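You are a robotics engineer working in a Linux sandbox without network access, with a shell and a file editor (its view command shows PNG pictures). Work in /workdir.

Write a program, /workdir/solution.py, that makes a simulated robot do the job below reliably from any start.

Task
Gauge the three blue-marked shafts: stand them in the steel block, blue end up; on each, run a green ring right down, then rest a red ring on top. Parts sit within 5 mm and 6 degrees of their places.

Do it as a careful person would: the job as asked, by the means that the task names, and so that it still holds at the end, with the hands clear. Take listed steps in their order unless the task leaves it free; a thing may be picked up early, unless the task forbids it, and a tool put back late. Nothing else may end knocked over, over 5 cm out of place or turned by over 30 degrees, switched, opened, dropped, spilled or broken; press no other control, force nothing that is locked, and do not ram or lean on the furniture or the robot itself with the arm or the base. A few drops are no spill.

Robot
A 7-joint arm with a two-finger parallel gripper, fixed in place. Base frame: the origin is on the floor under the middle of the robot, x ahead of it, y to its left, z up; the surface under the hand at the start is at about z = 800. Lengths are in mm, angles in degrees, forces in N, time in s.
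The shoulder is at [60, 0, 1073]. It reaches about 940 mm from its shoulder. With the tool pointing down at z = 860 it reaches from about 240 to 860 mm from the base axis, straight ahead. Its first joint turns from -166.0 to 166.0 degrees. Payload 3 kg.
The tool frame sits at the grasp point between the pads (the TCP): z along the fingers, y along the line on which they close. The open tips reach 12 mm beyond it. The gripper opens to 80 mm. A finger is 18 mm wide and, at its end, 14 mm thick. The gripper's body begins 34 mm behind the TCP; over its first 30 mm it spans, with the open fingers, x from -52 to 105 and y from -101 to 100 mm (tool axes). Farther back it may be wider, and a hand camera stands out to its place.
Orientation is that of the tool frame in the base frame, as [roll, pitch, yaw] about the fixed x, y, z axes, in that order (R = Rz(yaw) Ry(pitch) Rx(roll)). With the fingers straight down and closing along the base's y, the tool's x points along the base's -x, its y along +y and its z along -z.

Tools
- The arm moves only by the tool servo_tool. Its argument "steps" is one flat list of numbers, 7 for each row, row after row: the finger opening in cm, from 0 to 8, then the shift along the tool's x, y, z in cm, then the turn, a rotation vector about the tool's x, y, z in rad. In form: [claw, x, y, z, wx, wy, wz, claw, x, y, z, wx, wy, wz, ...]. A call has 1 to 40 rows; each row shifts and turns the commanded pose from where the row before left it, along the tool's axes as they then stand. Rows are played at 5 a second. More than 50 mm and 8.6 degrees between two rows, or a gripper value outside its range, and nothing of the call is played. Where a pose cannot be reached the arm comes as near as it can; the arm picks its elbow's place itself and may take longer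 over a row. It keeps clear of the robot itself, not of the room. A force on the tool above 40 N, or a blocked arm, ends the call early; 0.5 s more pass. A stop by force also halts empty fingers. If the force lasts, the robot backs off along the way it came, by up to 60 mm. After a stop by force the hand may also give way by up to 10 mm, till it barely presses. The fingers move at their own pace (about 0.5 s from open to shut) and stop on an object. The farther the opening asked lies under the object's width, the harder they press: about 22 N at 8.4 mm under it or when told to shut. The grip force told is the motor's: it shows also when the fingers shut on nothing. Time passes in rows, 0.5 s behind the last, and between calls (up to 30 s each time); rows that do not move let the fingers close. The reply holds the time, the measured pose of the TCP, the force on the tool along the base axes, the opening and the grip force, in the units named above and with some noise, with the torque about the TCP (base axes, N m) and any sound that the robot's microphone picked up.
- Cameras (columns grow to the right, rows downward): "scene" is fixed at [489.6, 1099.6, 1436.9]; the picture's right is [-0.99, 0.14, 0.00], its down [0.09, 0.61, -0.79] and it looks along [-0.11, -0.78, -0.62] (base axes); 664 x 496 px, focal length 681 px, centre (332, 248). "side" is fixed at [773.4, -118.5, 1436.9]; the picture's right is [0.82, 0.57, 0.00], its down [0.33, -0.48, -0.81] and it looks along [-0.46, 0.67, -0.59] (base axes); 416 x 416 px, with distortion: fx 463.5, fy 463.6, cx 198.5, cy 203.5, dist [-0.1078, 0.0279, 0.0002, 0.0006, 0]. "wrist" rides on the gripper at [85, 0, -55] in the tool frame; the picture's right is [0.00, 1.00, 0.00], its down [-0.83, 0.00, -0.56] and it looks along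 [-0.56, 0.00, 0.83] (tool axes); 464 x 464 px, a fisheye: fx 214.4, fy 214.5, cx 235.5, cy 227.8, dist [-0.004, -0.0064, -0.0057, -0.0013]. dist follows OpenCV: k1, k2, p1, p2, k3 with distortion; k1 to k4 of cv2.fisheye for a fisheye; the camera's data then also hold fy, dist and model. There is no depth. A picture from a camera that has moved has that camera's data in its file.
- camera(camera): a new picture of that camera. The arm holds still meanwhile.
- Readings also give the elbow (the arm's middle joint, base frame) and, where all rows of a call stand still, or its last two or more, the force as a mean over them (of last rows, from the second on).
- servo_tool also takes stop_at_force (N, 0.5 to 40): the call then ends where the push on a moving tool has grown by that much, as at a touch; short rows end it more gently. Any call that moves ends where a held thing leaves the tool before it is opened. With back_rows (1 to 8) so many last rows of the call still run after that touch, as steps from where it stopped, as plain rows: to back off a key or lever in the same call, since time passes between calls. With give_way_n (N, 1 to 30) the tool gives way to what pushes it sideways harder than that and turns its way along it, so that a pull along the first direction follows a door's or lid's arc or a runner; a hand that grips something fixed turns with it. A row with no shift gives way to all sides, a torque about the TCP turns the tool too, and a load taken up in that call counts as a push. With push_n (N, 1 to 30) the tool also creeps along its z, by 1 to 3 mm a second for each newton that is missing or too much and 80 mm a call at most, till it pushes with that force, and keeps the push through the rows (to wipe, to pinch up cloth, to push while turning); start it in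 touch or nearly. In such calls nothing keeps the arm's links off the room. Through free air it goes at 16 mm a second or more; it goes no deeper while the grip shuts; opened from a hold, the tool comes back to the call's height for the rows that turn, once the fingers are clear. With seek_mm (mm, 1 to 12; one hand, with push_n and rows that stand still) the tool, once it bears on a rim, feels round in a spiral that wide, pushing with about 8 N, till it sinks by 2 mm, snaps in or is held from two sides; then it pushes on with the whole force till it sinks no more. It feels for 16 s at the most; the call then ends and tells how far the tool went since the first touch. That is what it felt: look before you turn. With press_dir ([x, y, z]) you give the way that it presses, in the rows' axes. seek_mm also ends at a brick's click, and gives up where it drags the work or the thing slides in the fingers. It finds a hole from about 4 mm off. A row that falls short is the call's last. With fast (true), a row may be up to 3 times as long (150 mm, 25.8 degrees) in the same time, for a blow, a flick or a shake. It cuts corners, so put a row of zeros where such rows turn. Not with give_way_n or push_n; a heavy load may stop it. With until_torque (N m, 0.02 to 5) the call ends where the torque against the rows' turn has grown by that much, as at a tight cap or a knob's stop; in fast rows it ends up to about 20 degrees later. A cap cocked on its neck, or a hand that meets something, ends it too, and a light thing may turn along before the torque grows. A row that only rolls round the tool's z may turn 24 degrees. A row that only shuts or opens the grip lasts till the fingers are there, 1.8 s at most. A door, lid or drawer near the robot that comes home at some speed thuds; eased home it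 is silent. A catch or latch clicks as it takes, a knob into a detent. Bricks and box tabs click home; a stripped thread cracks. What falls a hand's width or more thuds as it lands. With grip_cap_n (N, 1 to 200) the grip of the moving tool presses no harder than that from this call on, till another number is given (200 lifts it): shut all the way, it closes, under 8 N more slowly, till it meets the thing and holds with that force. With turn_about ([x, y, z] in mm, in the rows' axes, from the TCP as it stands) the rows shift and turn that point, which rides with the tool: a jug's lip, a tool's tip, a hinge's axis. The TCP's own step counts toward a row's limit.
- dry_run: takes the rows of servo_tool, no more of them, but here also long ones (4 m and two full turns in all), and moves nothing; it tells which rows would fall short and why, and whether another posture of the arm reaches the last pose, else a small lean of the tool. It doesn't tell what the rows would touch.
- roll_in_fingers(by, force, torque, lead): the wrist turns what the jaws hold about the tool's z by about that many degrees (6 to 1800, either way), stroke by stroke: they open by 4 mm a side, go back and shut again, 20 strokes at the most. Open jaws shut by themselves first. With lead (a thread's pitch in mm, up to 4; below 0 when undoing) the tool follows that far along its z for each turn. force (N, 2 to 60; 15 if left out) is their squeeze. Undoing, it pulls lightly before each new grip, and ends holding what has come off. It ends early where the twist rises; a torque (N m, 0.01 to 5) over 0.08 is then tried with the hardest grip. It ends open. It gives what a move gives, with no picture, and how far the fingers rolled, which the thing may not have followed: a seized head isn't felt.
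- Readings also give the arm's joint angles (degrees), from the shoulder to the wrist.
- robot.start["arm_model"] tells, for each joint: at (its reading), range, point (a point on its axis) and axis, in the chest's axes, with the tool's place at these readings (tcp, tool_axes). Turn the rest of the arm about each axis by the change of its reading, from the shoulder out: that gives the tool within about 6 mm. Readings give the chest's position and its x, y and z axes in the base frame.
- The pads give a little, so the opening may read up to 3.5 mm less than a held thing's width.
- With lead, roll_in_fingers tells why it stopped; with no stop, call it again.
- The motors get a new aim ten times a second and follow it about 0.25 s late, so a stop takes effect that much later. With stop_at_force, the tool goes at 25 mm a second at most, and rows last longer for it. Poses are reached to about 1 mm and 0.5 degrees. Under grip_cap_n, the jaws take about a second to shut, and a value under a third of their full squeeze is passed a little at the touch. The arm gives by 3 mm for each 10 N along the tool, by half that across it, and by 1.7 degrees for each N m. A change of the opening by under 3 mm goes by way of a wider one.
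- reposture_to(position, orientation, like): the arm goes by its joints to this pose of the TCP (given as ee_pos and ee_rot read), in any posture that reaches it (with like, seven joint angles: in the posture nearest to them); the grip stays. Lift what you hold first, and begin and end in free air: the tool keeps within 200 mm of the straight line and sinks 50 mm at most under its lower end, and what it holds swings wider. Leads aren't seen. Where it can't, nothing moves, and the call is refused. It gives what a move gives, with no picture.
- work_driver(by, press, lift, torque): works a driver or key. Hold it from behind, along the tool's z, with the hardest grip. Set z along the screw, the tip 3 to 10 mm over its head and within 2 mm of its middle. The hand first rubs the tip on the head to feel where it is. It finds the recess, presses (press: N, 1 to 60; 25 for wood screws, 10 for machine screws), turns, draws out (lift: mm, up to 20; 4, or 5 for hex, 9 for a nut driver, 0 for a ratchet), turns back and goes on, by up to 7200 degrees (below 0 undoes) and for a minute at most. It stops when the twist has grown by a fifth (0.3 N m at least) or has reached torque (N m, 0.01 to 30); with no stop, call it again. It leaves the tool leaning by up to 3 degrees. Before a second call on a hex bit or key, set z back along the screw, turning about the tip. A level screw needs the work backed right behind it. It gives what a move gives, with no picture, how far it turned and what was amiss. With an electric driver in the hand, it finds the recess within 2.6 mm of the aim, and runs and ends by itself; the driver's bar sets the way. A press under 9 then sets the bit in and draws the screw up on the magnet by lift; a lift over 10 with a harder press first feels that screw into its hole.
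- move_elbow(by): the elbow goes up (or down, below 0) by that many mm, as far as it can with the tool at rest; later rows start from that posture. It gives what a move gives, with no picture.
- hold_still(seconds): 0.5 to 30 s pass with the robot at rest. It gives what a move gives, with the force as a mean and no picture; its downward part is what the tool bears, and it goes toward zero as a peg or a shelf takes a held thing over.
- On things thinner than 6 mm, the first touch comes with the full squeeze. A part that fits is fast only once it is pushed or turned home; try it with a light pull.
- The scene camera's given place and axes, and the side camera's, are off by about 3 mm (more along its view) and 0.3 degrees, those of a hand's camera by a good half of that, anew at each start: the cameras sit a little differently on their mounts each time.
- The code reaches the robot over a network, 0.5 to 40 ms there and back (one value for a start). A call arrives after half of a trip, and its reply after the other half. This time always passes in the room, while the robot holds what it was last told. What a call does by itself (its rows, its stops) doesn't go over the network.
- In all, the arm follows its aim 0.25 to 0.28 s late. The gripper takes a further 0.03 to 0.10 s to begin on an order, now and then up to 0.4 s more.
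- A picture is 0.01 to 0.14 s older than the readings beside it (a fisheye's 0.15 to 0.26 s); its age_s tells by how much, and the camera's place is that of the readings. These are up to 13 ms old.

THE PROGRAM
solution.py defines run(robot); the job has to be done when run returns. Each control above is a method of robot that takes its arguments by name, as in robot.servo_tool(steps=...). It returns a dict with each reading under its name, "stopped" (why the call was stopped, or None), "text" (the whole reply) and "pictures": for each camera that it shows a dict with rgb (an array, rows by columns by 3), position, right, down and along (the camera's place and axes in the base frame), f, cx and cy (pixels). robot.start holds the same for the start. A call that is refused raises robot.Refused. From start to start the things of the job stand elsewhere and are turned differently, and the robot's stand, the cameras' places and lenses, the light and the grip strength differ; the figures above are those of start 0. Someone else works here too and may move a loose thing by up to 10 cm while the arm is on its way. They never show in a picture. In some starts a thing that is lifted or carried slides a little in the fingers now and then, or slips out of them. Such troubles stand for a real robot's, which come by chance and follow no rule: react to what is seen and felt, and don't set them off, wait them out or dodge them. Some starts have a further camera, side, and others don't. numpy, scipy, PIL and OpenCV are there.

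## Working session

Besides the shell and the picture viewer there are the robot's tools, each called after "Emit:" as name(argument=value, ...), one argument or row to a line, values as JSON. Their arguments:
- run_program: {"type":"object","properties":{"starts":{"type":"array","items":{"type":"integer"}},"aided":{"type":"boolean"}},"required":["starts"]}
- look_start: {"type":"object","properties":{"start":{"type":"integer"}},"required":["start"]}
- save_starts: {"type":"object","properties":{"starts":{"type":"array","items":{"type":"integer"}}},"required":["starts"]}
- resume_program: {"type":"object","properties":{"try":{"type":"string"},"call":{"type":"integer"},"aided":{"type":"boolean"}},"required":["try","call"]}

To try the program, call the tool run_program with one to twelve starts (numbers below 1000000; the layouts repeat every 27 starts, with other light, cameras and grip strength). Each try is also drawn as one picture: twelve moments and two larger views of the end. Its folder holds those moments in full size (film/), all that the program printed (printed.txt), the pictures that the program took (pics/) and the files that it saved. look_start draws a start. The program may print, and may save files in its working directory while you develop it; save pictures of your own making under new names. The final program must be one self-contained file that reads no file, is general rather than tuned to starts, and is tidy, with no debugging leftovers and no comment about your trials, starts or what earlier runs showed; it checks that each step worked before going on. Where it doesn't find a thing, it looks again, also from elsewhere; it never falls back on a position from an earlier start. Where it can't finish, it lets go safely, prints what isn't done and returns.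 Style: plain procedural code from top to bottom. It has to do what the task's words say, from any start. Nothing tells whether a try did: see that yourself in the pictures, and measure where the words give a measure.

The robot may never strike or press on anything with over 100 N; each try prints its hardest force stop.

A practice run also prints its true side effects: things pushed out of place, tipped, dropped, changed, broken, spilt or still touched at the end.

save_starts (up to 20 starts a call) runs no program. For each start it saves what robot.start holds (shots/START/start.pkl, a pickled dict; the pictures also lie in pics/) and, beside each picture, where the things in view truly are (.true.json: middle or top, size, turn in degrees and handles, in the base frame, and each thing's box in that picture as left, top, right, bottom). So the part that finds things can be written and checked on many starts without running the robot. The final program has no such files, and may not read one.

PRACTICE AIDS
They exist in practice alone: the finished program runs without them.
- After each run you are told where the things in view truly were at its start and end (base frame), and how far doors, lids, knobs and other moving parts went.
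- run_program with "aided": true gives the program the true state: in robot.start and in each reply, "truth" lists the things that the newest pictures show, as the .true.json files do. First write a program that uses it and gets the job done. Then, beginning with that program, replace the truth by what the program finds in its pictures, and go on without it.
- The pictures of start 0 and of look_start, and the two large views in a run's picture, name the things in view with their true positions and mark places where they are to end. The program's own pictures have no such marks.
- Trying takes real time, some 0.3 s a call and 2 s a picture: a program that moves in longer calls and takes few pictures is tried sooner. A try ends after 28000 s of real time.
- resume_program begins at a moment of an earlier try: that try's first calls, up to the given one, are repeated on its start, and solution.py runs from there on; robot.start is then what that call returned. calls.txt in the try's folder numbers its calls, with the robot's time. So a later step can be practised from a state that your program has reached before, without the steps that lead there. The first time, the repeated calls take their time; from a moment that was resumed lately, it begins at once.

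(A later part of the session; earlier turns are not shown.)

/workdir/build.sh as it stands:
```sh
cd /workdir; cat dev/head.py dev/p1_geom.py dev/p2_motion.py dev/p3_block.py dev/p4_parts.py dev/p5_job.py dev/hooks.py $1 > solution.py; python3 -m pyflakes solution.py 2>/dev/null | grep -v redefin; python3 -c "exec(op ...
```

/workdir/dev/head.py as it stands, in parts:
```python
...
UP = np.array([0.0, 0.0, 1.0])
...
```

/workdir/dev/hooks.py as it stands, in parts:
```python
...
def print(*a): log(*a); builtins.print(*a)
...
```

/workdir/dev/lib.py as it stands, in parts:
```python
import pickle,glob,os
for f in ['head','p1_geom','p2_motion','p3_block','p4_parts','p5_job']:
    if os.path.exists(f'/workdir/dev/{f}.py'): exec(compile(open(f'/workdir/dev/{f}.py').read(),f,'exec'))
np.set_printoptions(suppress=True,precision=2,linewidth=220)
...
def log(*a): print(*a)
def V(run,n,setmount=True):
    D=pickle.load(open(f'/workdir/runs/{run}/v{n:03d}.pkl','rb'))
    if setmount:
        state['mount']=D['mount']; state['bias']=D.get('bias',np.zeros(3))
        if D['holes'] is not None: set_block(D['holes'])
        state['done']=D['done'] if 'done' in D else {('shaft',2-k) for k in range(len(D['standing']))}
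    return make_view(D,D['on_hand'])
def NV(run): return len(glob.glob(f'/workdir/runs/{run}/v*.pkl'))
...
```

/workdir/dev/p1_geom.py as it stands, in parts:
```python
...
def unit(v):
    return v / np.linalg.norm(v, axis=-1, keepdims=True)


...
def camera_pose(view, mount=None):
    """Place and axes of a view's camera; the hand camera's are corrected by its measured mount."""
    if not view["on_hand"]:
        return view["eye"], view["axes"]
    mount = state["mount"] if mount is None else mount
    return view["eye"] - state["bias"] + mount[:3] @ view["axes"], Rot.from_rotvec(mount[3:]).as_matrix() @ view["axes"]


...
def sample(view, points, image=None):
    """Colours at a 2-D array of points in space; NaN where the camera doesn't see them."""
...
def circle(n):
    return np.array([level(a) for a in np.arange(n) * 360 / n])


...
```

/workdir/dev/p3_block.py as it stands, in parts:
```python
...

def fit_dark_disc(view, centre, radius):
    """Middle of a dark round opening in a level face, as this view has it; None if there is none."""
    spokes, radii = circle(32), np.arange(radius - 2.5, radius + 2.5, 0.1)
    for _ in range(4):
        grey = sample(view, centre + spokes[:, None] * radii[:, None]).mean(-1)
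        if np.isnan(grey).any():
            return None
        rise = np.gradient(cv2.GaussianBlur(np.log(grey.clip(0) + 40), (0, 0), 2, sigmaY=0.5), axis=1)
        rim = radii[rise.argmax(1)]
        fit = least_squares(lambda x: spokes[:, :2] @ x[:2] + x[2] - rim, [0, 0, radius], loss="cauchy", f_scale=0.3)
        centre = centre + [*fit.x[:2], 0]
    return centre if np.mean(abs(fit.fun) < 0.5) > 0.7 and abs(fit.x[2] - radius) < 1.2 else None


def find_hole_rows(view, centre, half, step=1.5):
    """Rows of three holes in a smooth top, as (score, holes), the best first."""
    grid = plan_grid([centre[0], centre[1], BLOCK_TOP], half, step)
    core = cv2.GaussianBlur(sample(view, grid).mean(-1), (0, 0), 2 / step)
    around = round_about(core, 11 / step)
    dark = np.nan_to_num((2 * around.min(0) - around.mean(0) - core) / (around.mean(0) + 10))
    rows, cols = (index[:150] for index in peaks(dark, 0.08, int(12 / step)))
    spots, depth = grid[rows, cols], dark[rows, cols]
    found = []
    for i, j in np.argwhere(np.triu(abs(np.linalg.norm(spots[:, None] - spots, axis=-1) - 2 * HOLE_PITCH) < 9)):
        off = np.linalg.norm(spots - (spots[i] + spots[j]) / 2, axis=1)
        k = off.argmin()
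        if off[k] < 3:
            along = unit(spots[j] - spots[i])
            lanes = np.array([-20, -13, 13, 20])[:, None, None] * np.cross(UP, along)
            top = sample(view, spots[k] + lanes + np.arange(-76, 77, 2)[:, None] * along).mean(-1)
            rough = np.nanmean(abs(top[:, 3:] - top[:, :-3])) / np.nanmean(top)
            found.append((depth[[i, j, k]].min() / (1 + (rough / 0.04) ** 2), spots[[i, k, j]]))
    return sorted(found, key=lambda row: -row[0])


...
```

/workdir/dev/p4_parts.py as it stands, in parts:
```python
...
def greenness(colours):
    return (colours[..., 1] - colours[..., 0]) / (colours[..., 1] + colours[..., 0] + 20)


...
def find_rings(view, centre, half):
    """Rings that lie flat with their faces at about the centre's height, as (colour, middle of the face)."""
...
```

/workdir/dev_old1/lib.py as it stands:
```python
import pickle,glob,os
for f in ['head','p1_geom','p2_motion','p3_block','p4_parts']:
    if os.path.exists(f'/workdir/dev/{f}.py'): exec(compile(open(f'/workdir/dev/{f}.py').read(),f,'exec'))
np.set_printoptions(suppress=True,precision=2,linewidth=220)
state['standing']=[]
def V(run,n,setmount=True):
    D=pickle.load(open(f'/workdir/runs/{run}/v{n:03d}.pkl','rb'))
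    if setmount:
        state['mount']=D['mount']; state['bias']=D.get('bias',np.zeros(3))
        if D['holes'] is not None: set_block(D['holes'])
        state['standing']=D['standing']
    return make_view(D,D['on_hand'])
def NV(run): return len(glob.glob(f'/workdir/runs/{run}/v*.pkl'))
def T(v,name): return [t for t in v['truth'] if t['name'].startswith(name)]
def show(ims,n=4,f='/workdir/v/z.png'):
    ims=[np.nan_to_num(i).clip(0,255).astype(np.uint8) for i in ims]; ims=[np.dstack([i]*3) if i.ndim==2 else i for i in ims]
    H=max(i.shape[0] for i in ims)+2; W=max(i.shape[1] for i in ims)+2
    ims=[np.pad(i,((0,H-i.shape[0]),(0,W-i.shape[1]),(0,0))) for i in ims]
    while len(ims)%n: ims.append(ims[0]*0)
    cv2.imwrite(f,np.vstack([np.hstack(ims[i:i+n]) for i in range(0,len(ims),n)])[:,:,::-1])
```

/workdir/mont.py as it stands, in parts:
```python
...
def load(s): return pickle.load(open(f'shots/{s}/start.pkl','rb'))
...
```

View /workdir/v/z.png

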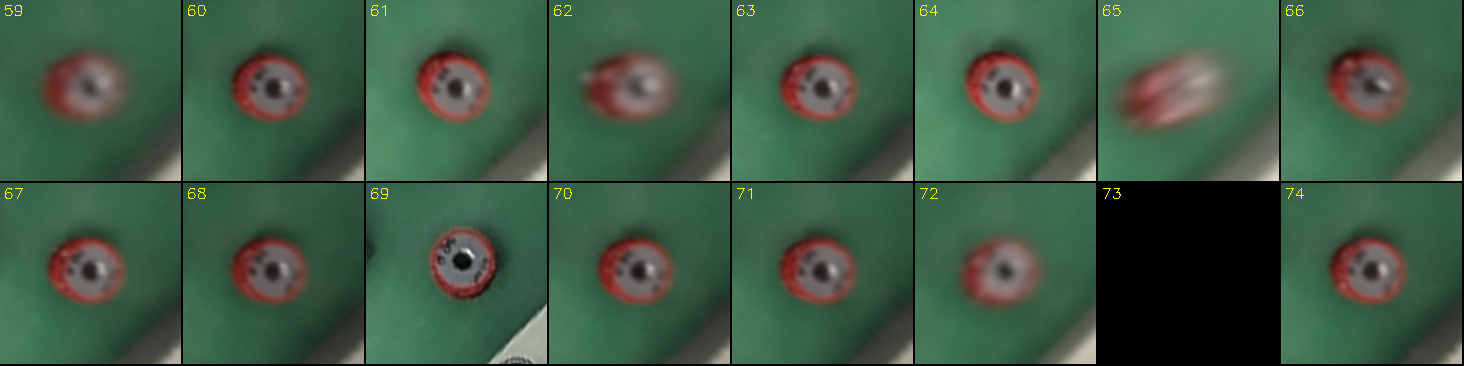

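```bash
cd /workdir && python3 - <<'EOF'
p=open('dev/p3_block.py').read()
a=p.index("def fit_dark_disc"); b=p.index("def find_hole_rows")
p=p[:a]+'''def lightness(colours):
    return np.log(colours.mean(-1).clip(0) + 40)


def fit_disc(view, centre, radius, shade=lightness):
    """Middle of a level disc at whose edge the shade rises, as this view has it; None if there is none."""
    spokes, radii = circle(32), np.arange(radius - 2.5, radius + 2.5, 0.1)
    for _ in range(4):
        shades = shade(sample(view, centre + spokes[:, None] * radii[:, None]))
        if np.isnan(shades).any():
            return None
        rim = radii[np.gradient(cv2.GaussianBlur(shades, (0, 0), 2, sigmaY=0.5), axis=1).argmax(1)]
        fit = least_squares(lambda x: spokes[:, :2] @ x[:2] + x[2] - rim, [0, 0, radius], loss="cauchy", f_scale=0.3)
        centre = centre + [*fit.x[:2], 0]
    return centre if np.mean(abs(fit.fun) < 0.5) > 0.7 and abs(fit.x[2] - radius) < 1.2 else None


'''+p[b:]
open('dev/p3_block.py','w').write(p.replace("fit_dark_disc","fit_disc"))
for f in ('p4_parts','p5_job'):
    p=open(f'dev/{f}.py').read(); open(f'dev/{f}.py','w').write(p.replace("fit_dark_disc","fit_disc"))
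EOF
cat > dev/t_rim.py <<'EOF'
exec(open('/workdir/dev/lib.py').read())
import sys,collections
E=collections.defaultdict(list); N=collections.Counter(); bad=[]
for run in sorted(os.path.basename(r) for a in sys.argv[1:] for r in glob.glob('/workdir/runs/'+a)):
    for n in range(NV(run)):
        D=pickle.load(open(f'/workdir/runs/{run}/v{n:03d}.pkl','rb'))
        if D['who'] not in('measure_ring','take_ring'): continue
        v=V(run,n)
        ts=[t for t in v['truth'] if 'ring' in t['name'] and t['centre'][2]<807 and np.linalg.norm(np.array(t['centre'][:2])-v['p'][:2])<(30 if D['who']=='take_ring' else 85)]
        for t in ts:
            c=t['name'].split()[0]; face=np.array([*t['centre'][:2],809.7]); N[c]+=1
            f=[s for cc,s in find_rings(v,face,25) if cc==c and np.linalg.norm(s-face)<5]
            if not f: N[c,'unfound']+=1; bad.append((run,n)); continue
            sg=1 if c=='green' else -1
            b=fit_disc(v,f[0],5.1); r=fit_disc(v,f[0],13.2,lambda k:sg*greenness(k))
            out=unit((face-camera_pose(v)[0])*[1,1,0]); B=np.c_[out,np.cross(UP,out)]
            if b is not None: E[c,'bore'].append((b-face)@B)
            if r is not None: E[c,'rim'].append((r-face)@B)
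            if b is not None and r is not None: E[c,'rim-bore'].append((r-b)@B)
            if b is None and r is None: N[c,'neither']+=1; E[c,'raw'].append((f[0]-face)@B)
print(N,bad[:12])
for k in sorted(E): a=np.array(E[k]); print(k,len(a),a.mean(0),a.std(0),abs(a).max(0))
EOF
python3 dev/t_rim.py '032*' '031*' '030*'
```

```text
Counter({'red': 397, 'green': 344, ('red', 'neither'): 49, ('green', 'neither'): 14}) []
('green', 'bore') 326 [-0.32 -0.09] [0.45 0.42] [1.55 1.32]
('green', 'raw') 14 [-1.3  -0.04] [0.73 0.46] [2.82 0.93]
('green', 'rim') 227 [-0.21 -0.12] [0.51 0.38] [2.08 1.13]
('green', 'rim-bore') 223 [ 0.15 -0.05] [0.34 0.2 ] [1.21 0.87]
('red', 'bore') 320 [-0.41 -0.01] [0.42 0.43] [1.43 1.44]
('red', 'raw') 49 [-0.8  -0.56] [0.59 0.55] [2.2  1.75]
('red', 'rim') 333 [-0.37 -0.15] [0.45 0.43] [2.08 1.45]
('red', 'rim-bore') 305 [ 0.06 -0.11] [0.26 0.2 ] [0.8  0.73]
```

```bash
cd /workdir; ls; wc -l dev/*.py; cat dev/head.py dev/p1_geom.py
```

```text
build.sh
dev
dev_old1
dev_old2
e1.py
e2.py
e3.py
e4.py
e5.py
e6.py
e7.py
k2.py
k3.py
kin.py
mont.py
pics
runs
shots
solution.py
start0
summ.py
v
view.py
vis0.py
xlib.py
   16 dev/collect.py
   15 dev/e8.py
   24 dev/e9.py
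   41 dev/head.py
   31 dev/hooks.py
   12 dev/lay.py
   21 dev/lib.py
   18 dev/odd.py
   90 dev/p1_geom.py
  217 dev/p2_motion.py
  106 dev/p3_block.py
  219 dev/p4_parts.py
  505 dev/p5_job.py
   13 dev/slips.py
   36 dev/t_block.py
   24 dev/t_cal.py
   24 dev/t_cal2.py
    7 dev/t_cal3.py
   10 dev/t_chk.py
   26 dev/t_grasp.py
   24 dev/t_hull.py
   14 dev/t_hull2.py
   20 dev/t_insp.py
   36 dev/t_lay.py
   20 dev/t_lay2.py
   29 dev/t_plan.py
   22 dev/t_rim.py
   35 dev/t_ring.py
   15 dev/t_ring2.py
   29 dev/t_sgbm.py
    8 dev/t_sh.py
   13 dev/t_sh2.py
   21 dev/t_top.py
 1741 total
"""Stands three shafts in the gauge block, runs a green ring down each and rests a red ring on top.

A pose is [x, y, z, heading, tilt]: the fingers close level, across the heading, and point
down and, by the tilt, towards the heading. Lengths are in mm, angles in degrees.
"""
import cv2
import numpy as np
from scipy.ndimage import binary_closing, binary_opening, distance_transform_edt, grey_closing, map_coordinates
from scipy.optimize import least_squares
from scipy.spatial.transform import Rotation as Rot

UP = np.array([0.0, 0.0, 1.0])
STILL = np.zeros(3)
SHOULDER = np.array([60.0, 0.0, 1073.0])
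MAX_REACH = 700.0                # from the shoulder to the wrist
CAMERA = np.array([85.0, 0.0, -55.0])
BENCH = 800.0
BLOCK_TOP = BENCH + 38
HOLE_PITCH, HOLE_DEPTH = 56.0, 30.0
SHAFT_HALF = 125.0
CHAMFER = 2.0                    # by which a shaft's end looks shorter from above
MARK = 99.5                      # from a shaft's middle to the middle of its blue mark
ON_REST = BENCH + 21             # height of a shaft's axis on the wooden rest
RING_HALF = 5.0                  # half of a ring's thickness
RING_OPENING = 42.0
SHAFT_TOP = BLOCK_TOP - HOLE_DEPTH + 2 * SHAFT_HALF
MARK_Z = SHAFT_TOP - SHAFT_HALF + MARK
STEP_Z = SHAFT_TOP - 12          # where a standing shaft gets its full thickness
TALLEST, OVERHANG = 80.0, 9.0    # allowed for things on the bench that were not measured
SHAFT_TILT, RING_TILT = 56.0, 50.0   # tilts at which an upright shaft passes by the hand
SAFE_Z = SHAFT_TOP + 37          # the hand passes over standing shafts at this height

TRIES = 6                        # for each step

state = {}


class Setback(Exception):
    """A step did not work out."""


# ---------------------------------------------------------------- geometry and pictures

def unit(v):
    return v / np.linalg.norm(v, axis=-1, keepdims=True)


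def level(heading):
    return np.array([np.cos(np.radians(heading)), np.sin(np.radians(heading)), 0.0])


def bearing(v):
    return np.degrees(np.arctan2(v[1], v[0]))


def wrap(angle):
    return (angle + 180) % 360 - 180


def frame(heading, tilt):
    """Tool axes: fingers down, swung towards the heading by tilt, closing across the heading."""
    h, t = level(heading), np.radians(tilt)
    z = h * np.sin(t) - UP * np.cos(t)
    x = -h * np.cos(t) - UP * np.sin(t)
    return np.c_[x, np.cross(z, x), z]


def make_view(picture, on_hand):
    return dict(picture, img=picture["rgb"].astype(np.float32), on_hand=on_hand,
                eye=np.array(picture["position"], float),
                axes=np.array([picture["right"], picture["down"], picture["along"]], float))


def camera_pose(view, mount=None):
    """Place and axes of a view's camera; the hand camera's are corrected by its measured mount."""
    if not view["on_hand"]:
        return view["eye"], view["axes"]
    mount = state["mount"] if mount is None else mount
    return view["eye"] - state["bias"] + mount[:3] @ view["axes"], Rot.from_rotvec(mount[3:]).as_matrix() @ view["axes"]


def project(view, points, mount=None):
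    eye, axes = camera_pose(view, mount)
    x, y, z = np.moveaxis((points - eye) @ axes.T, -1, 0)
    k = view.get("dist", [0] * 5)
    if view.get("model") == "fisheye":
        r = np.hypot(x, y) + 1e-9
        t = np.arctan2(r, z)
        s = t * np.polyval([k[3], k[2], k[1], k[0], 1], t * t) / r
        u, v, seen = x * s, y * s, t < 1.07
    else:
        u, v = x / np.maximum(z, 1), y / np.maximum(z, 1)
        r2 = u * u + v * v
        s, seen = np.polyval([k[4], k[1], k[0], 1], r2), (z > 1) & (r2 < 1)
        u, v = (u * s + 2 * k[2] * u * v + k[3] * (r2 + 2 * u * u),
                v * s + 2 * k[3] * u * v + k[2] * (r2 + 2 * v * v))
    pixels = np.stack([view["f"] * u + view["cx"], view.get("fy", view["f"]) * v + view["cy"]], -1)
    return pixels, seen


def sample(view, points, image=None):
    """Colours at a 2-D array of points in space; NaN where the camera doesn't see them."""
    pixels, seen = project(view, points)
    image = view["img"] if image is None else image
    seen = seen & (pixels > 0).all(-1) & (pixels < np.array(image.shape[1::-1]) - 1).all(-1)
    out = cv2.remap(image, pixels.astype(np.float32), None, cv2.INTER_CUBIC)
    out[~seen] = np.nan
    return out


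def plan_grid(centre, half, step):
    """Level square grid of points round a centre."""
    t = np.arange(-half, half + step / 2, step)
    return np.asarray(centre, float) + np.stack([*np.meshgrid(t, t), np.zeros((len(t), len(t)))], -1)


def circle(n):
    return np.array([level(a) for a in np.arange(n) * 360 / n])


def peaks(score, least, apart):
    top = (score >= cv2.dilate(score, np.ones((apart, apart), np.uint8))) & (score > least)
    rows, cols = np.nonzero(top)
    order = np.argsort(-score[rows, cols])
    return rows[order], cols[order]


def round_about(image, radius, n=12):
    """The image as seen at n places on a circle about each pixel."""
    return np.array([np.roll(image, np.round(-radius * d[1::-1]).astype(int), (0, 1)) for d in circle(n)])
```

```bash
cd /workdir; cat dev/p2_motion.py dev/p3_block.py
```

```text
# ---------------------------------------------------------------- moving

def note(reply):
    state.update(p=np.array(reply["ee_pos"], float), gap=reply["finger_gap"], joints=reply["joint angles"],
                 R=Rot.from_euler("xyz", reply["ee_rot"], degrees=True).as_matrix())
    return reply


def make_pose(p, heading, tilt):
    """A pose, with the turn of the heading that the last joint can take at that place."""
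    middle = bearing(p) + 45
    return np.array([*p, middle + wrap(heading - middle), tilt], float)


def pose():
    h, z = np.cross(state["R"][:, 1], UP), state["R"][:, 2]
    return make_pose(state["p"], bearing(h), np.degrees(np.arctan2(z @ h, -z[2])))


def in_room(point):
    """Where a point that rides with the tool is now."""
    return state["p"] + state["R"] @ point


def in_hand(point):
    return state["R"].T @ (point - state["p"])


def play(places, axes, **options):
    """Takes the tool through places and axes, a row each; tells whether it got to the end."""
    p, R = state["p"], state["R"]
    rows = []
    for q, Q in zip(places, axes):
        rows.append([state["opening"] / 10, *(R.T @ (q - p) / 10), *Rot.from_matrix(R.T @ Q).as_rotvec()])
        p, R = q, Q
    for first in range(0, len(rows), 40):
        reply = note(state["robot"].servo_tool(steps=np.ravel(rows[first:first + 40]).tolist(), **options))
        if reply["stopped"] or any("out of reach" in key for key in reply):
            return False
    return True


def between(poses, pace=35):
    """Rows along straight lines through the poses, with a short rest at each corner."""
    rows = []
    for a, b in zip(poses, poses[1:]):
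        count = int(max(np.linalg.norm((b - a)[:3]) / pace, np.linalg.norm((b - a)[3:]) / 6.5)) + 1
        rows += list(np.linspace(a, b, count + 1))
    return rows[1:]


def follow(rows, **options):
    state["trail"] += rows
    rows = rows + [rows[-1]] * 2
    return play([row[:3] for row in rows], [frame(*row[3:]) for row in rows], **options)


def shift(*legs, pace=20, **options):
    """Straight moves, one after the other, with no turn."""
    places = [state["p"]]
    for leg in legs:
        places += list(np.linspace(places[-1], places[-1] + leg, int(np.linalg.norm(leg) / pace) + 2)[1:])
    return play(places[1:], [state["R"]] * len(places), **options)


def set_fingers(opening, **options):
    state["opening"] = opening
    shift(STILL, STILL, STILL, STILL, **options)


def arm_at(q):
    """Wrist, forearm direction, wrist axis, wrist bend and reach used at a pose, with the elbow up."""
    z = frame(*q[3:])[:, 2]
    wrist = knuckle = q[:3] - 207 * z
    for _ in range(5):
        span = wrist - SHOULDER
        out, reach = unit(span * [1, 1, 0]), np.linalg.norm(span)
        pitch = np.arcsin(span[2] / reach) - np.arccos(min(1, (47520 + reach ** 2) / (786 * reach))) - 0.21
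        fore, left = out * np.cos(pitch) + UP * np.sin(pitch), np.cross(UP, out)
        sense = np.sign(np.cross(fore, z) @ left)
        axis = unit(sense * np.cross(fore, z) + 0.05 * left)
        wrist = (wrist + knuckle - 88 * unit(np.cross(z, axis))) / 2
    return wrist, fore, axis, sense * np.degrees(np.arccos(fore @ z)), reach


def within_reach(q):
    """The pose, drawn in towards the shoulder if it lies too far out."""
    q = q.copy()
    for _ in range(3):
        q[:2] -= max(0, arm_at(q)[4] - MAX_REACH) * unit(q[:2] - SHOULDER[:2])
    return q


def at_height(q, z):
    return np.array([q[0], q[1], z, q[3], q[4]])


def obstacles(done=None):
    """Points on the block, the standing shafts and their red rings: x, y, z, radius and how much a gap counts."""
    points = [[0, 0, 0, 0, 1]]
    if "holes" in state:
        along, across = state["along"], np.cross(state["along"], UP)
        points += [[*(state["holes"][1] + a * along + b * across), 0, 3]
                   for a in np.linspace(-88, 88, 13) for b in np.linspace(-32, 32, 5)]
    for part, index in state["done"] if done is None else done:
        x, y = state["holes"][index][:2]
        if part == "shaft":
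            points += [[x, y, z, 6, 1] for z in np.arange(SHAFT_TOP - 4, BLOCK_TOP, -10)]
        else:
            points += [[x, y, SHAFT_TOP - 8, 17, 1] if part == "red" else [x, y, BLOCK_TOP - 2, 16, 3]]
    return np.array(points, float)


def beyond_block(points):
    """How far points lie outside the block."""
    axes = np.c_[state["along"], level(state["normal"]), UP]
    beyond = abs((points - state["holes"][1] * [1, 1, 0]) @ axes) - [88, 32, BLOCK_TOP]
    return np.linalg.norm(beyond.clip(0), axis=-1) + beyond.max(-1).clip(None, 0)


def hand_boxes(opening):
    """Boxes round the hand, as lowest and highest corner in the tool's axes."""
    inner, outer = opening / 2, opening / 2 + 15
    return np.array([[[-10, inner, -34], [10, outer, 12]], [[-10, -outer, -34], [10, -inner, 12]],
                     [[-24, -102, -70], [24, 102, -34]], [[-53, -22, -82], [-24, 22, -46]],
                     [[24, -26, -100], [114, 26, -49]],
                     [[-12, inner, -34], [12, outer + 12, -12]], [[-12, -outer - 12, -34], [12, -inner, -12]],
                     [[-33, -102, -105], [33, 102, -70]], [[-36, -92, -165], [36, 0, -105]],
                     [[-48, -48, -280], [48, 48, -105]]])


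def clearance(poses, points, opening):
    """The least room between hand or forearm, at any of the poses, and these obstacles."""
    boxes, room = hand_boxes(opening), np.inf
    for q in poses:
        local = (points[:, :3] - q[:3]) @ frame(*q[3:])
        beyond = np.maximum(boxes[:, None, 0] - local, local - boxes[:, None, 1])
        hand = np.linalg.norm(np.maximum(beyond, 0), axis=-1) + np.minimum(beyond.max(-1), 0)
        wrist, fore, axis = arm_at(q)[:3]
        balls = wrist + np.array([[0, 0], [0, 40], [0, 85], [-70, 80], [-140, 60], [-210, 20], [-290, 0]]) @ [fore, axis]
        arm = np.linalg.norm(balls[:, None] - points[:, :3], axis=-1) - 66
        room = min(room, ((np.vstack([hand, arm]) - points[:, 3]) * points[:, 4]).min())
    return room


def room_along(corners):
    return clearance([within_reach(q) for q in corners[:1] + between(corners, 15)], obstacles(), state["opening"])


def glide(*corners):
    """Goes through poses in free air; slowly and feeling for a touch where there is little room."""
    corners = [pose(), *corners]
    care = {"stop_at_force": 8} if room_along(corners) < 10 else {}
    if not follow([within_reach(q) for q in between(corners, 30)], **care):
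        raise Setback("a move was cut short")


def travel(goal):
    """Goes to a pose: straight if there is room, else round a corner or over the top of the shafts."""
    start = pose()
    enough = min(20, room_along([start]) - 2, room_along([goal]) - 2)
    top = max(start[2], goal[2])
    for corners in ([goal], [at_height(start, top), at_height(goal, top), goal]):
        if abs(goal[3] - start[3]) < 130 and room_along([start] + corners) > enough:
            return glide(*corners)
    glide(at_height(start, max(start[2], SAFE_Z)), at_height(goal, max(goal[2], SAFE_Z)), goal)


def rise():
    """Takes the open hand up over the shafts; a tilted hand draws back from its shaft first and swings upright."""
    here = pose()
    way = [here, here + [0, 0, 20, 0, 0]]
    if here[4] > 40:
        back = np.array([*(UP - level(here[3])), 0, 0])
        way = [here, here + 35 * back, here + 90 * back - [0, 0, 0, 0, here[4] - 20]]
        way = way if room_along(way[1:]) > 12 else [here, here + 45 * back]
    follow([within_reach(q) for q in between(way, 12)])
    if way[-1][2] < SAFE_Z:
        glide(at_height(way[-1], SAFE_Z))


def ease_arm():
    """If the arm has wound itself up, it goes high over the bench and back to its plain posture."""
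    if abs(state["joints"][2]) < 30 and abs(state["joints"][4]) < 100:
        return
    shift(max(0, SAFE_Z + 110 - state["p"][2]) * UP, STILL, stop_at_force=10)
    place = (state["holes"][1] - 150 * level(state["normal"])) * [1, 1, 0] + (SAFE_Z + 110) * UP
    azimuth = bearing(place - SHOULDER)
    turned = Rot.from_matrix(frame(state["normal"], 0)).as_euler("xyz", degrees=True)
    note(state["robot"].reposture_to(position=place.tolist(), orientation=turned.tolist(),
                                     like=[azimuth, -10, 0, 110, 0, 80, azimuth - state["normal"]]))


def with_room(poses):
    """The poses, moved away from the row of holes until the hand can come down to each of them."""
    offset = np.mean(poses, 0)[:3] - state["holes"][1]
    away = unit((offset - np.clip(offset @ state["along"], -HOLE_PITCH, HOLE_PITCH) * state["along"]) * [1, 1, 0])
    for distance in range(0, 161, 20):
        moved = [q + [*(distance * away), 0, 0] for q in poses]
        if all(room_along([at_height(q, SAFE_Z), q]) > 22 for q in moved):
            return moved
    return [at_height(q, SAFE_Z) for q in poses]


def look(camera="wrist"):
    view = make_view(state["robot"].camera(camera=camera)["pictures"][camera], camera == "wrist")
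    if view["on_hand"]:
        state["views"] = state["views"][-39:] + [view]
    return view


def aim_at(target, heading, tilt, dip, distance):
    """The pose in which the hand camera sees the target at this distance, dip degrees below level."""
    eye = target - distance * (level(heading) * np.cos(np.radians(dip)) - UP * np.sin(np.radians(dip)))
    return make_pose(eye - frame(heading, tilt) @ CAMERA, heading, tilt)


# ---------------------------------------------------------------- finding the block

def ray(view, point):
    return unit(point - camera_pose(view)[0])


def lightness(colours):
    return np.log(colours.mean(-1).clip(0) + 40)


def fit_disc(view, centre, radius, shade=lightness):
    """Middle of a level disc at whose edge the shade rises, as this view has it; None if there is none."""
    spokes, radii = circle(32), np.arange(radius - 2.5, radius + 2.5, 0.1)
    for _ in range(4):
        shades = shade(sample(view, centre + spokes[:, None] * radii[:, None]))
        if np.isnan(shades).any():
            return None
        rim = radii[np.gradient(cv2.GaussianBlur(shades, (0, 0), 2, sigmaY=0.5), axis=1).argmax(1)]
        fit = least_squares(lambda x: spokes[:, :2] @ x[:2] + x[2] - rim, [0, 0, radius], loss="cauchy", f_scale=0.3)
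        centre = centre + [*fit.x[:2], 0]
    return centre if np.mean(abs(fit.fun) < 0.5) > 0.7 and abs(fit.x[2] - radius) < 1.2 else None


def find_hole_rows(view, centre, half, step=1.5):
    """Rows of three holes in a smooth top, as (score, holes), the best first."""
    grid = plan_grid([centre[0], centre[1], BLOCK_TOP], half, step)
    core = cv2.GaussianBlur(sample(view, grid).mean(-1), (0, 0), 2 / step)
    around = round_about(core, 11 / step)
    dark = np.nan_to_num((2 * around.min(0) - around.mean(0) - core) / (around.mean(0) + 10))
    rows, cols = (index[:150] for index in peaks(dark, 0.08, int(12 / step)))
    spots, depth = grid[rows, cols], dark[rows, cols]
    found = []
    for i, j in np.argwhere(np.triu(abs(np.linalg.norm(spots[:, None] - spots, axis=-1) - 2 * HOLE_PITCH) < 9)):
        off = np.linalg.norm(spots - (spots[i] + spots[j]) / 2, axis=1)
        k = off.argmin()
        if off[k] < 3:
            along = unit(spots[j] - spots[i])
            lanes = np.array([-20, -13, 13, 20])[:, None, None] * np.cross(UP, along)
            top = sample(view, spots[k] + lanes + np.arange(-76, 77, 2)[:, None] * along).mean(-1)
            rough = np.nanmean(abs(top[:, 3:] - top[:, :-3])) / np.nanmean(top)
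            found.append((depth[[i, j, k]].min() / (1 + (rough / 0.04) ** 2), spots[[i, k, j]]))
    return sorted(found, key=lambda row: -row[0])


def set_block(holes):
    """Keeps the holes from the robot's right to its left, and the heading square to their row."""
    if np.cross(holes[1], holes[2] - holes[0])[2] < 0:
        holes = holes[::-1]
    along = unit((holes[2] - holes[0]) * [1, 1, 0])
    state.update(holes=holes, along=along, normal=bearing(along) - 90)


def measure_block():
    """Looks at the holes from several sides, and fits their places and the hand camera's mount."""
    seen, offsets = [], []
    for aside, turn, tilt, dip, distance in [(70, 0, 0, 75, 160), (40, 75, -25, 90, 140), (0, 60, 45, 45, 150),
                                             (0, 0, 25, 60, 125), (-70, 0, 0, 70, 135), (-20, -70, 0, 70, 130)]:
        travel(aim_at(state["holes"][1] + aside * state["along"], state["normal"] + turn, tilt, dip, distance))
        view = look()
        offsets.append(view["eye"] - in_room(CAMERA))
        rows = find_hole_rows(view, state["holes"][1], 100, 0.75)
        if rows and not seen:
            set_block(rows[0][1])
        for spot in rows[0][1] if rows else state["holes"]:
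            middle = fit_disc(view, spot, 4.5)
            if middle is not None:
                index = np.linalg.norm(state["holes"] - middle, axis=1).argmin()
                seen.append((view, index, project(view, middle)[0]))
    if len(seen) < 9:
        return False
    state["bias"] = np.mean(offsets, 0)

    def holes_of(x):
        return x[:3] + np.outer([-1, 0, 1], level(x[3])) * HOLE_PITCH

    def misses(x):
        pixels = [(project(view, holes_of(x)[index], x[4:])[0] - pixel) / 0.3 for view, index, pixel in seen]
        return np.r_[np.arcsinh(np.ravel(pixels)), x[4:7] / 1.5, x[7:] / 0.0025, (x[2] - BLOCK_TOP) / 0.4]

    fit = least_squares(misses, np.r_[state["holes"][1], bearing(state["along"]), state["mount"]], x_scale="jac")
    if np.median(abs(fit.fun)) > 1.6:
        return False
    state["mount"] = fit.x[4:]
    set_block(holes_of(np.r_[fit.x[:2], BLOCK_TOP, fit.x[3]]))
    state["low things"].append((state["holes"][1], state["along"], 90, 34))
    return True


def find_block():
    """Tries the best rows of holes in the first pictures, then sweeps the bench with the hand camera."""
    views = [make_view(picture, name == "wrist") for name, picture in state["robot"].start["pictures"].items()]
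    for azimuth in (None, 45, 5, 85, 25, 65):
        try:
            if azimuth is not None:
                travel(make_pose(560 * level(azimuth) + SAFE_Z * UP, azimuth, 0))
                views = [look(), look("scene")]
            rows = [row for view in views for row in find_hole_rows(view, [350, 100], 800)]
            for score, holes in sorted(rows, key=lambda row: -row[0])[:3]:
                if score > 0.1 and 350 < np.linalg.norm(holes[1][:2]) < 1000:
                    set_block(holes)
                    if measure_block():
                        return True
        except (Setback, state["robot"].Refused) as reason:
            recover(reason)
    return False
```

```bash
cd /workdir; cat dev/p4_parts.py
```

```text
# ---------------------------------------------------------------- finding shafts and rings

def greenness(colours):
    return (colours[..., 1] - colours[..., 0]) / (colours[..., 1] + colours[..., 0] + 20)


def blueness(colours):
    return (colours[..., 2] - colours[..., :2].max(-1)) / (colours[..., 2] + 20)


def crossing(sights):
    """The point nearest to some (view, point on its ray), and the farthest that a ray passes by."""
    across = [np.eye(3) - np.outer(ray(view, point), ray(view, point)) for view, point in sights]
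    point = np.linalg.solve(sum(across), sum(a @ p for a, (_, p) in zip(across, sights)))
    return point, max(np.linalg.norm(a @ (point - p)) for a, (_, p) in zip(across, sights))


def nearest_to_ray(spots, view, point):
    return min(spots, key=lambda spot: np.linalg.norm(np.cross(spot - point, ray(view, spot))), default=None)


def on_standing_shaft(view, point, *heights):
    """Whether what the view shows at this point lies at one of these heights on a standing shaft."""
    places = [np.array([*state["holes"][index][:2], z]) for part, index in state["done"] if part == "shaft" for z in heights]
    return any(np.linalg.norm(np.cross(point - place, ray(view, point))) < 15 for place in places)


def find_marks(view, grid):
    """Middles of the patches on a grid of points that look like a shaft's blue mark."""
    right, down = grid[0, 1] - grid[0, 0], grid[1, 0] - grid[0, 0]
    step = np.linalg.norm(right)
    blue = (np.nan_to_num(blueness(sample(view, grid))) > 0.2).astype(np.uint8)
    blue = cv2.morphologyEx(blue, cv2.MORPH_OPEN, np.ones((2 * int(2 / step) + 1,) * 2, np.uint8))
    _, _, stats, middles = cv2.connectedComponentsWithStats(blue)
    return [grid[0, 0] + middle @ [right, down] for stat, middle in zip(stats[1:], middles[1:])
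            if 70 < stat[4] * step ** 2 < 600 and max(stat[2:4]) * step < 45]


def mark_near(view, point, half):
    """The blue mark that this view shows nearest to a point, or None."""
    sight, t = ray(view, point), np.arange(-half, half, 0.4)
    right = unit(np.cross(sight, view["axes"][1]))
    grid = point + t[:, None] * right + t[:, None, None] * np.cross(sight, right)
    return nearest_to_ray(find_marks(view, grid), view, point)


def ridge(view, mark, ways, stations=np.arange(20, 216, 5)):
    """How much a steel rod shows behind the mark, for each way that its blue end may point."""
    axis = mark - ways[:, None] * stations[:, None]
    across = unit(np.cross(ways[:, None], ray(view, axis)))
    steel = view["img"].min(-1)
    lanes = [sample(view, axis + t * across, steel) for t in (-8, -3.5, -1.2, 1.2, 3.5, 8)]
    body = np.mean(lanes[1:5], 0)
    return np.nan_to_num(((body - np.maximum(lanes[0], lanes[5])) / (body + 20)).clip(-0.1, 0.4)).mean(1)


def find_shafts(view, centre, half):
    """Lying shafts, as (mark, way that the blue end points)."""
    found, ways = [], circle(360)
    for mark in find_marks(view, plan_grid([*centre[:2], ON_REST], half, 1.0)):
        score = ridge(view, mark, ways)
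        if score.max() > 0.12 and not on_standing_shaft(view, mark, MARK_Z):
            found.append((mark, ways[score.argmax()]))
    return found


def find_rings(view, centre, half):
    """Rings that lie flat with their faces at about the centre's height, as (colour, middle of the face)."""
    grid = plan_grid(centre, half, 1.0)
    core = cv2.GaussianBlur(sample(view, grid).mean(-1), (0, 0), 1.8)
    face = round_about(core, 9).mean(0)
    found = []
    for spot in grid[peaks(np.nan_to_num((face - core) / (face + 10)), 0.2, 13)][:500]:
        colours = sample(view, spot + circle(24)[:, None] * np.array([0, 2.5, 7.5, 10, 14.5, 24])[:, None])
        if np.isnan(colours[:, :5]).any():
            continue
        grey, green = colours.mean(-1), greenness(colours)
        face_tint, outside = np.median(green[:, 2:4]), np.median(np.nan_to_num(green[:, 5]))
        low, rim, high = np.percentile(green[:, 4], [25, 50, 75])
        if (grey[:, :2].mean() > 0.66 * np.percentile(grey[:, 2:4].max(1), 20) or face_tint > 0.12
                or np.median(blueness(colours[:, 4])) > 0.1):
            continue
        if rim > max(face_tint + 0.07, 0.04) and low > face_tint + 0.02:
            if np.percentile(abs(green[:, 2:4].clip(0) - max(face_tint, 0)), 85) < 0.15:
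                found.append(("green", spot))
        elif (rim < min(max(face_tint, outside) - 0.09, face_tint, -0.08) and high < -0.02
              and np.percentile(abs(green[:, 2:4] - face_tint), 85) < 0.2):
            found.append(("red", spot))
    return found


def mat_mask(view):
    """1 where a picture shows the bench's green mat."""
    if "mat" not in view:
        logs = np.log(cv2.GaussianBlur(view["img"], (0, 0), 1) + 8)
        tint = logs[..., [0, 2]] - logs[..., [1]]
        green = (tint[..., 0] < -0.25) & (tint[..., 1] < -0.08)
        usual = np.median(tint[green], 0) if green.sum() > 2000 else np.nan
        view["mat"] = (green & (abs(tint - usual) < [0.2, 0.13]).all(-1)).astype(np.float32)
    return view["mat"]


def seen_free(points):
    """Which points have been seen against the mat, or lie over a thing known to be lower."""
    free = np.zeros(points.shape[:-1], bool)
    for view in state["views"]:
        free |= sample(view, points, mat_mask(view)) > 0.8
    for middle, way, length, width in state["low things"]:
        offset = points - middle
        over = (abs(offset @ way) < length) & (abs(offset @ np.cross(UP, way)) < width)
        free |= over & (offset[..., 2] > 0)
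    return free


def note_low_things(view):
    """Notes where nothing tall stands though no mat shows: along the lying shafts and in front of the bench."""
    for mark, way in find_shafts(view, state["holes"][1], 480):
        state["low things"].append((mark - MARK * way + 7 * UP, way, SHAFT_HALF, 22))
    ahead, grid = level(state["normal"]), plan_grid([*state["holes"][1][:2], BENCH], 320, 4)
    mat = grid[sample(view, grid, mat_mask(view)) > 0.8]
    if len(mat):
        edge = np.percentile((mat - state["holes"][1]) @ ahead, 1)
        state["low things"].append((grid.mean((0, 1)) + (edge - 200) * ahead, state["along"], 800, 205))


def stereo_tops(first, second, grid, step=0.75, shifts=160):
    """Height over the bench of the highest surface that two views side by side show over each point of a grid."""
    eye, centre = camera_pose(first)[0], grid.mean((0, 1)) - 10 * UP
    base = (camera_pose(second)[0] - eye) * [1, 1, 0]
    right, down = unit(base), np.cross(UP, unit(base))
    plane = centre + np.arange(-280, 220, step)[:, None] * right + np.arange(-220, 220, step)[:, None, None] * down
    images = [np.nan_to_num(sample(view, plane)).clip(0, 255).astype(np.uint8) for view in (first, second)]
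    matcher = cv2.StereoSGBM_create(0, shifts, 7, 1200, 7000, disp12MaxDiff=2, uniquenessRatio=10,
                                    speckleWindowSize=200, speckleRange=2, mode=cv2.STEREO_SGBM_MODE_HH)
    parallax = matcher.compute(*images) / 16 * step
    good = (parallax > 0) & (images[0].sum(-1) > 12)
    points = plane[good] + (parallax[good] / (parallax[good] + np.linalg.norm(base)))[:, None] * (eye - plane[good])
    cols, rows = np.round((points - grid[0, 0])[:, :2] / (grid[0, 1, 0] - grid[0, 0, 0])).astype(int).T
    inside = (np.minimum(rows, cols) >= 0) & (np.maximum(rows, cols) < len(grid))
    tops = np.full(grid.shape[:2], np.nan)
    np.fmax.at(tops, (rows[inside], cols[inside]), points[inside, 2] - BENCH)
    return tops


def room_near(middle, pair=(), step=3):
    """Gives a function that tells how far points are from whatever may stand round a ring's place.

    What hides the mat is taken to be as high as the pictures allow, up to TALLEST, unless a pair
    of views shows it to be a low, broad surface.
    """
    grid, heights = plan_grid([*middle[:2], BENCH], 150, step), np.arange(step / 2, 2 * TALLEST, step)
    top, hidden = np.zeros(grid.shape[:2]), np.linalg.norm(grid - [*middle[:2], BENCH], axis=-1) > 20
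    for z in heights[heights < TALLEST]:
        if hidden.any():
            hidden[hidden] = ~seen_free(grid[None, hidden] + z * UP)[0]
        top[hidden] = z + step / 2
    top = grey_closing(top, 5)
    if pair:
        seen = stereo_tops(*pair, grid)
        top[binary_opening(binary_closing(seen < 28, iterations=2) & ~(seen >= 28) & (top > 28), np.ones((5, 5)))] = 28
    for _, spot in find_rings(state["views"][-1], [*middle[:2], BENCH + 2 * RING_HALF], 145):
        if np.linalg.norm((spot - middle)[:2]) > 25:
            top = np.maximum(top, 12 * (np.linalg.norm((grid - spot)[..., :2], axis=-1) < 17))
    top[(beyond_block(grid) < 12) | (top <= middle[2] - RING_HALF - BENCH + step)] = 0
    disc = cv2.getStructuringElement(cv2.MORPH_ELLIPSE, (1 + 2 * round(OVERHANG / step),) * 2)
    rim = cv2.erode(cv2.dilate(top, disc, iterations=4), disc, iterations=3)
    solid = np.array([z < (top if z < TALLEST / 2 else rim) for z in heights])
    solid[0, 0, 0] = True
    field = step * np.where(solid, 0.5 - distance_transform_edt(solid), distance_transform_edt(~solid) - 0.5)
    origin = grid[0, 0] + step / 2 * UP
    return lambda points: map_coordinates(field, ((points - origin) / step).T[::-1], order=1, mode="nearest")


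def loose_rings(view):
    """Rings that lie about, as (colour, middle of the face, whether it has mat round it)."""
    found = []
    for colour, spot in find_rings(view, [*state["holes"][1][:2], BENCH + 2 * RING_HALF], 480):
        on_mat = np.nan_to_num(sample(view, spot + 28 * circle(24)[None], mat_mask(view))).mean() > 0.3
        if (np.linalg.norm(spot - state["holes"][1]) < (520 if on_mat else 260)
                and not on_standing_shaft(view, spot, BLOCK_TOP + 2 * RING_HALF, SHAFT_TOP)):
            found.append((colour, spot, on_mat))
    return found


# ---------------------------------------------------------------- seeing what is done

def hole_is_empty(view, hole):
    grey = sample(view, hole + np.array([1, 11])[:, None, None] * circle(16)).mean(-1)
    return 2 * grey[1].min() - grey[1].mean() - grey[0].mean() > 0.1 * grey[1].mean()


def mark_is_up(view, hole):
    """Whether a blue mark, with bare steel under it, shows where a seated shaft has it."""
    side = unit(np.cross(ray(view, hole), UP))
    points = hole + (MARK_Z - BLOCK_TOP + np.arange(-36, 7, 2))[:, None, None] * UP + np.arange(-3, 4)[:, None] * side
    blue = blueness(sample(view, points))
    return bool(((np.median(blue[-7:], 0) > 0.2) & (np.median(blue[:8], 0) < 0.12)).any())


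def ring_shows(view, middle, colour):
    """How much more of a ring's colour than on its face shows all along the near rim of a ring at this place."""
    toward = bearing(camera_pose(view)[0] - middle)

    def tints(radius, heights, angles):
        points = middle + np.reshape(heights, (-1, 1, 1)) * UP + radius * np.array([level(toward + a) for a in angles])
        return (greenness(sample(view, points)) * (1 if colour == "green" else -1)).max(0)

    rim = np.percentile(tints(16, [-2, 0, 2], range(-40, 41, 5)), 20)
    return np.nan_to_num(rim - max(0, np.median(tints(9, [RING_HALF], range(-130, 131, 20)))))


def ring_on_top(view, hole, colour):
    """The height of the middle of a ring of this colour at the top of a shaft, or None."""
    heights = np.arange(STEP_Z - 3, SHAFT_TOP + 10)
    shows = np.array([ring_shows(view, np.array([*hole[:2], z]), colour) for z in heights])
    if shows.max() < {"green": 0.12, "red": 0.28}[colour]:
        return None
    return np.average(heights, weights=(shows - 0.7 * shows.max()).clip(0))
```

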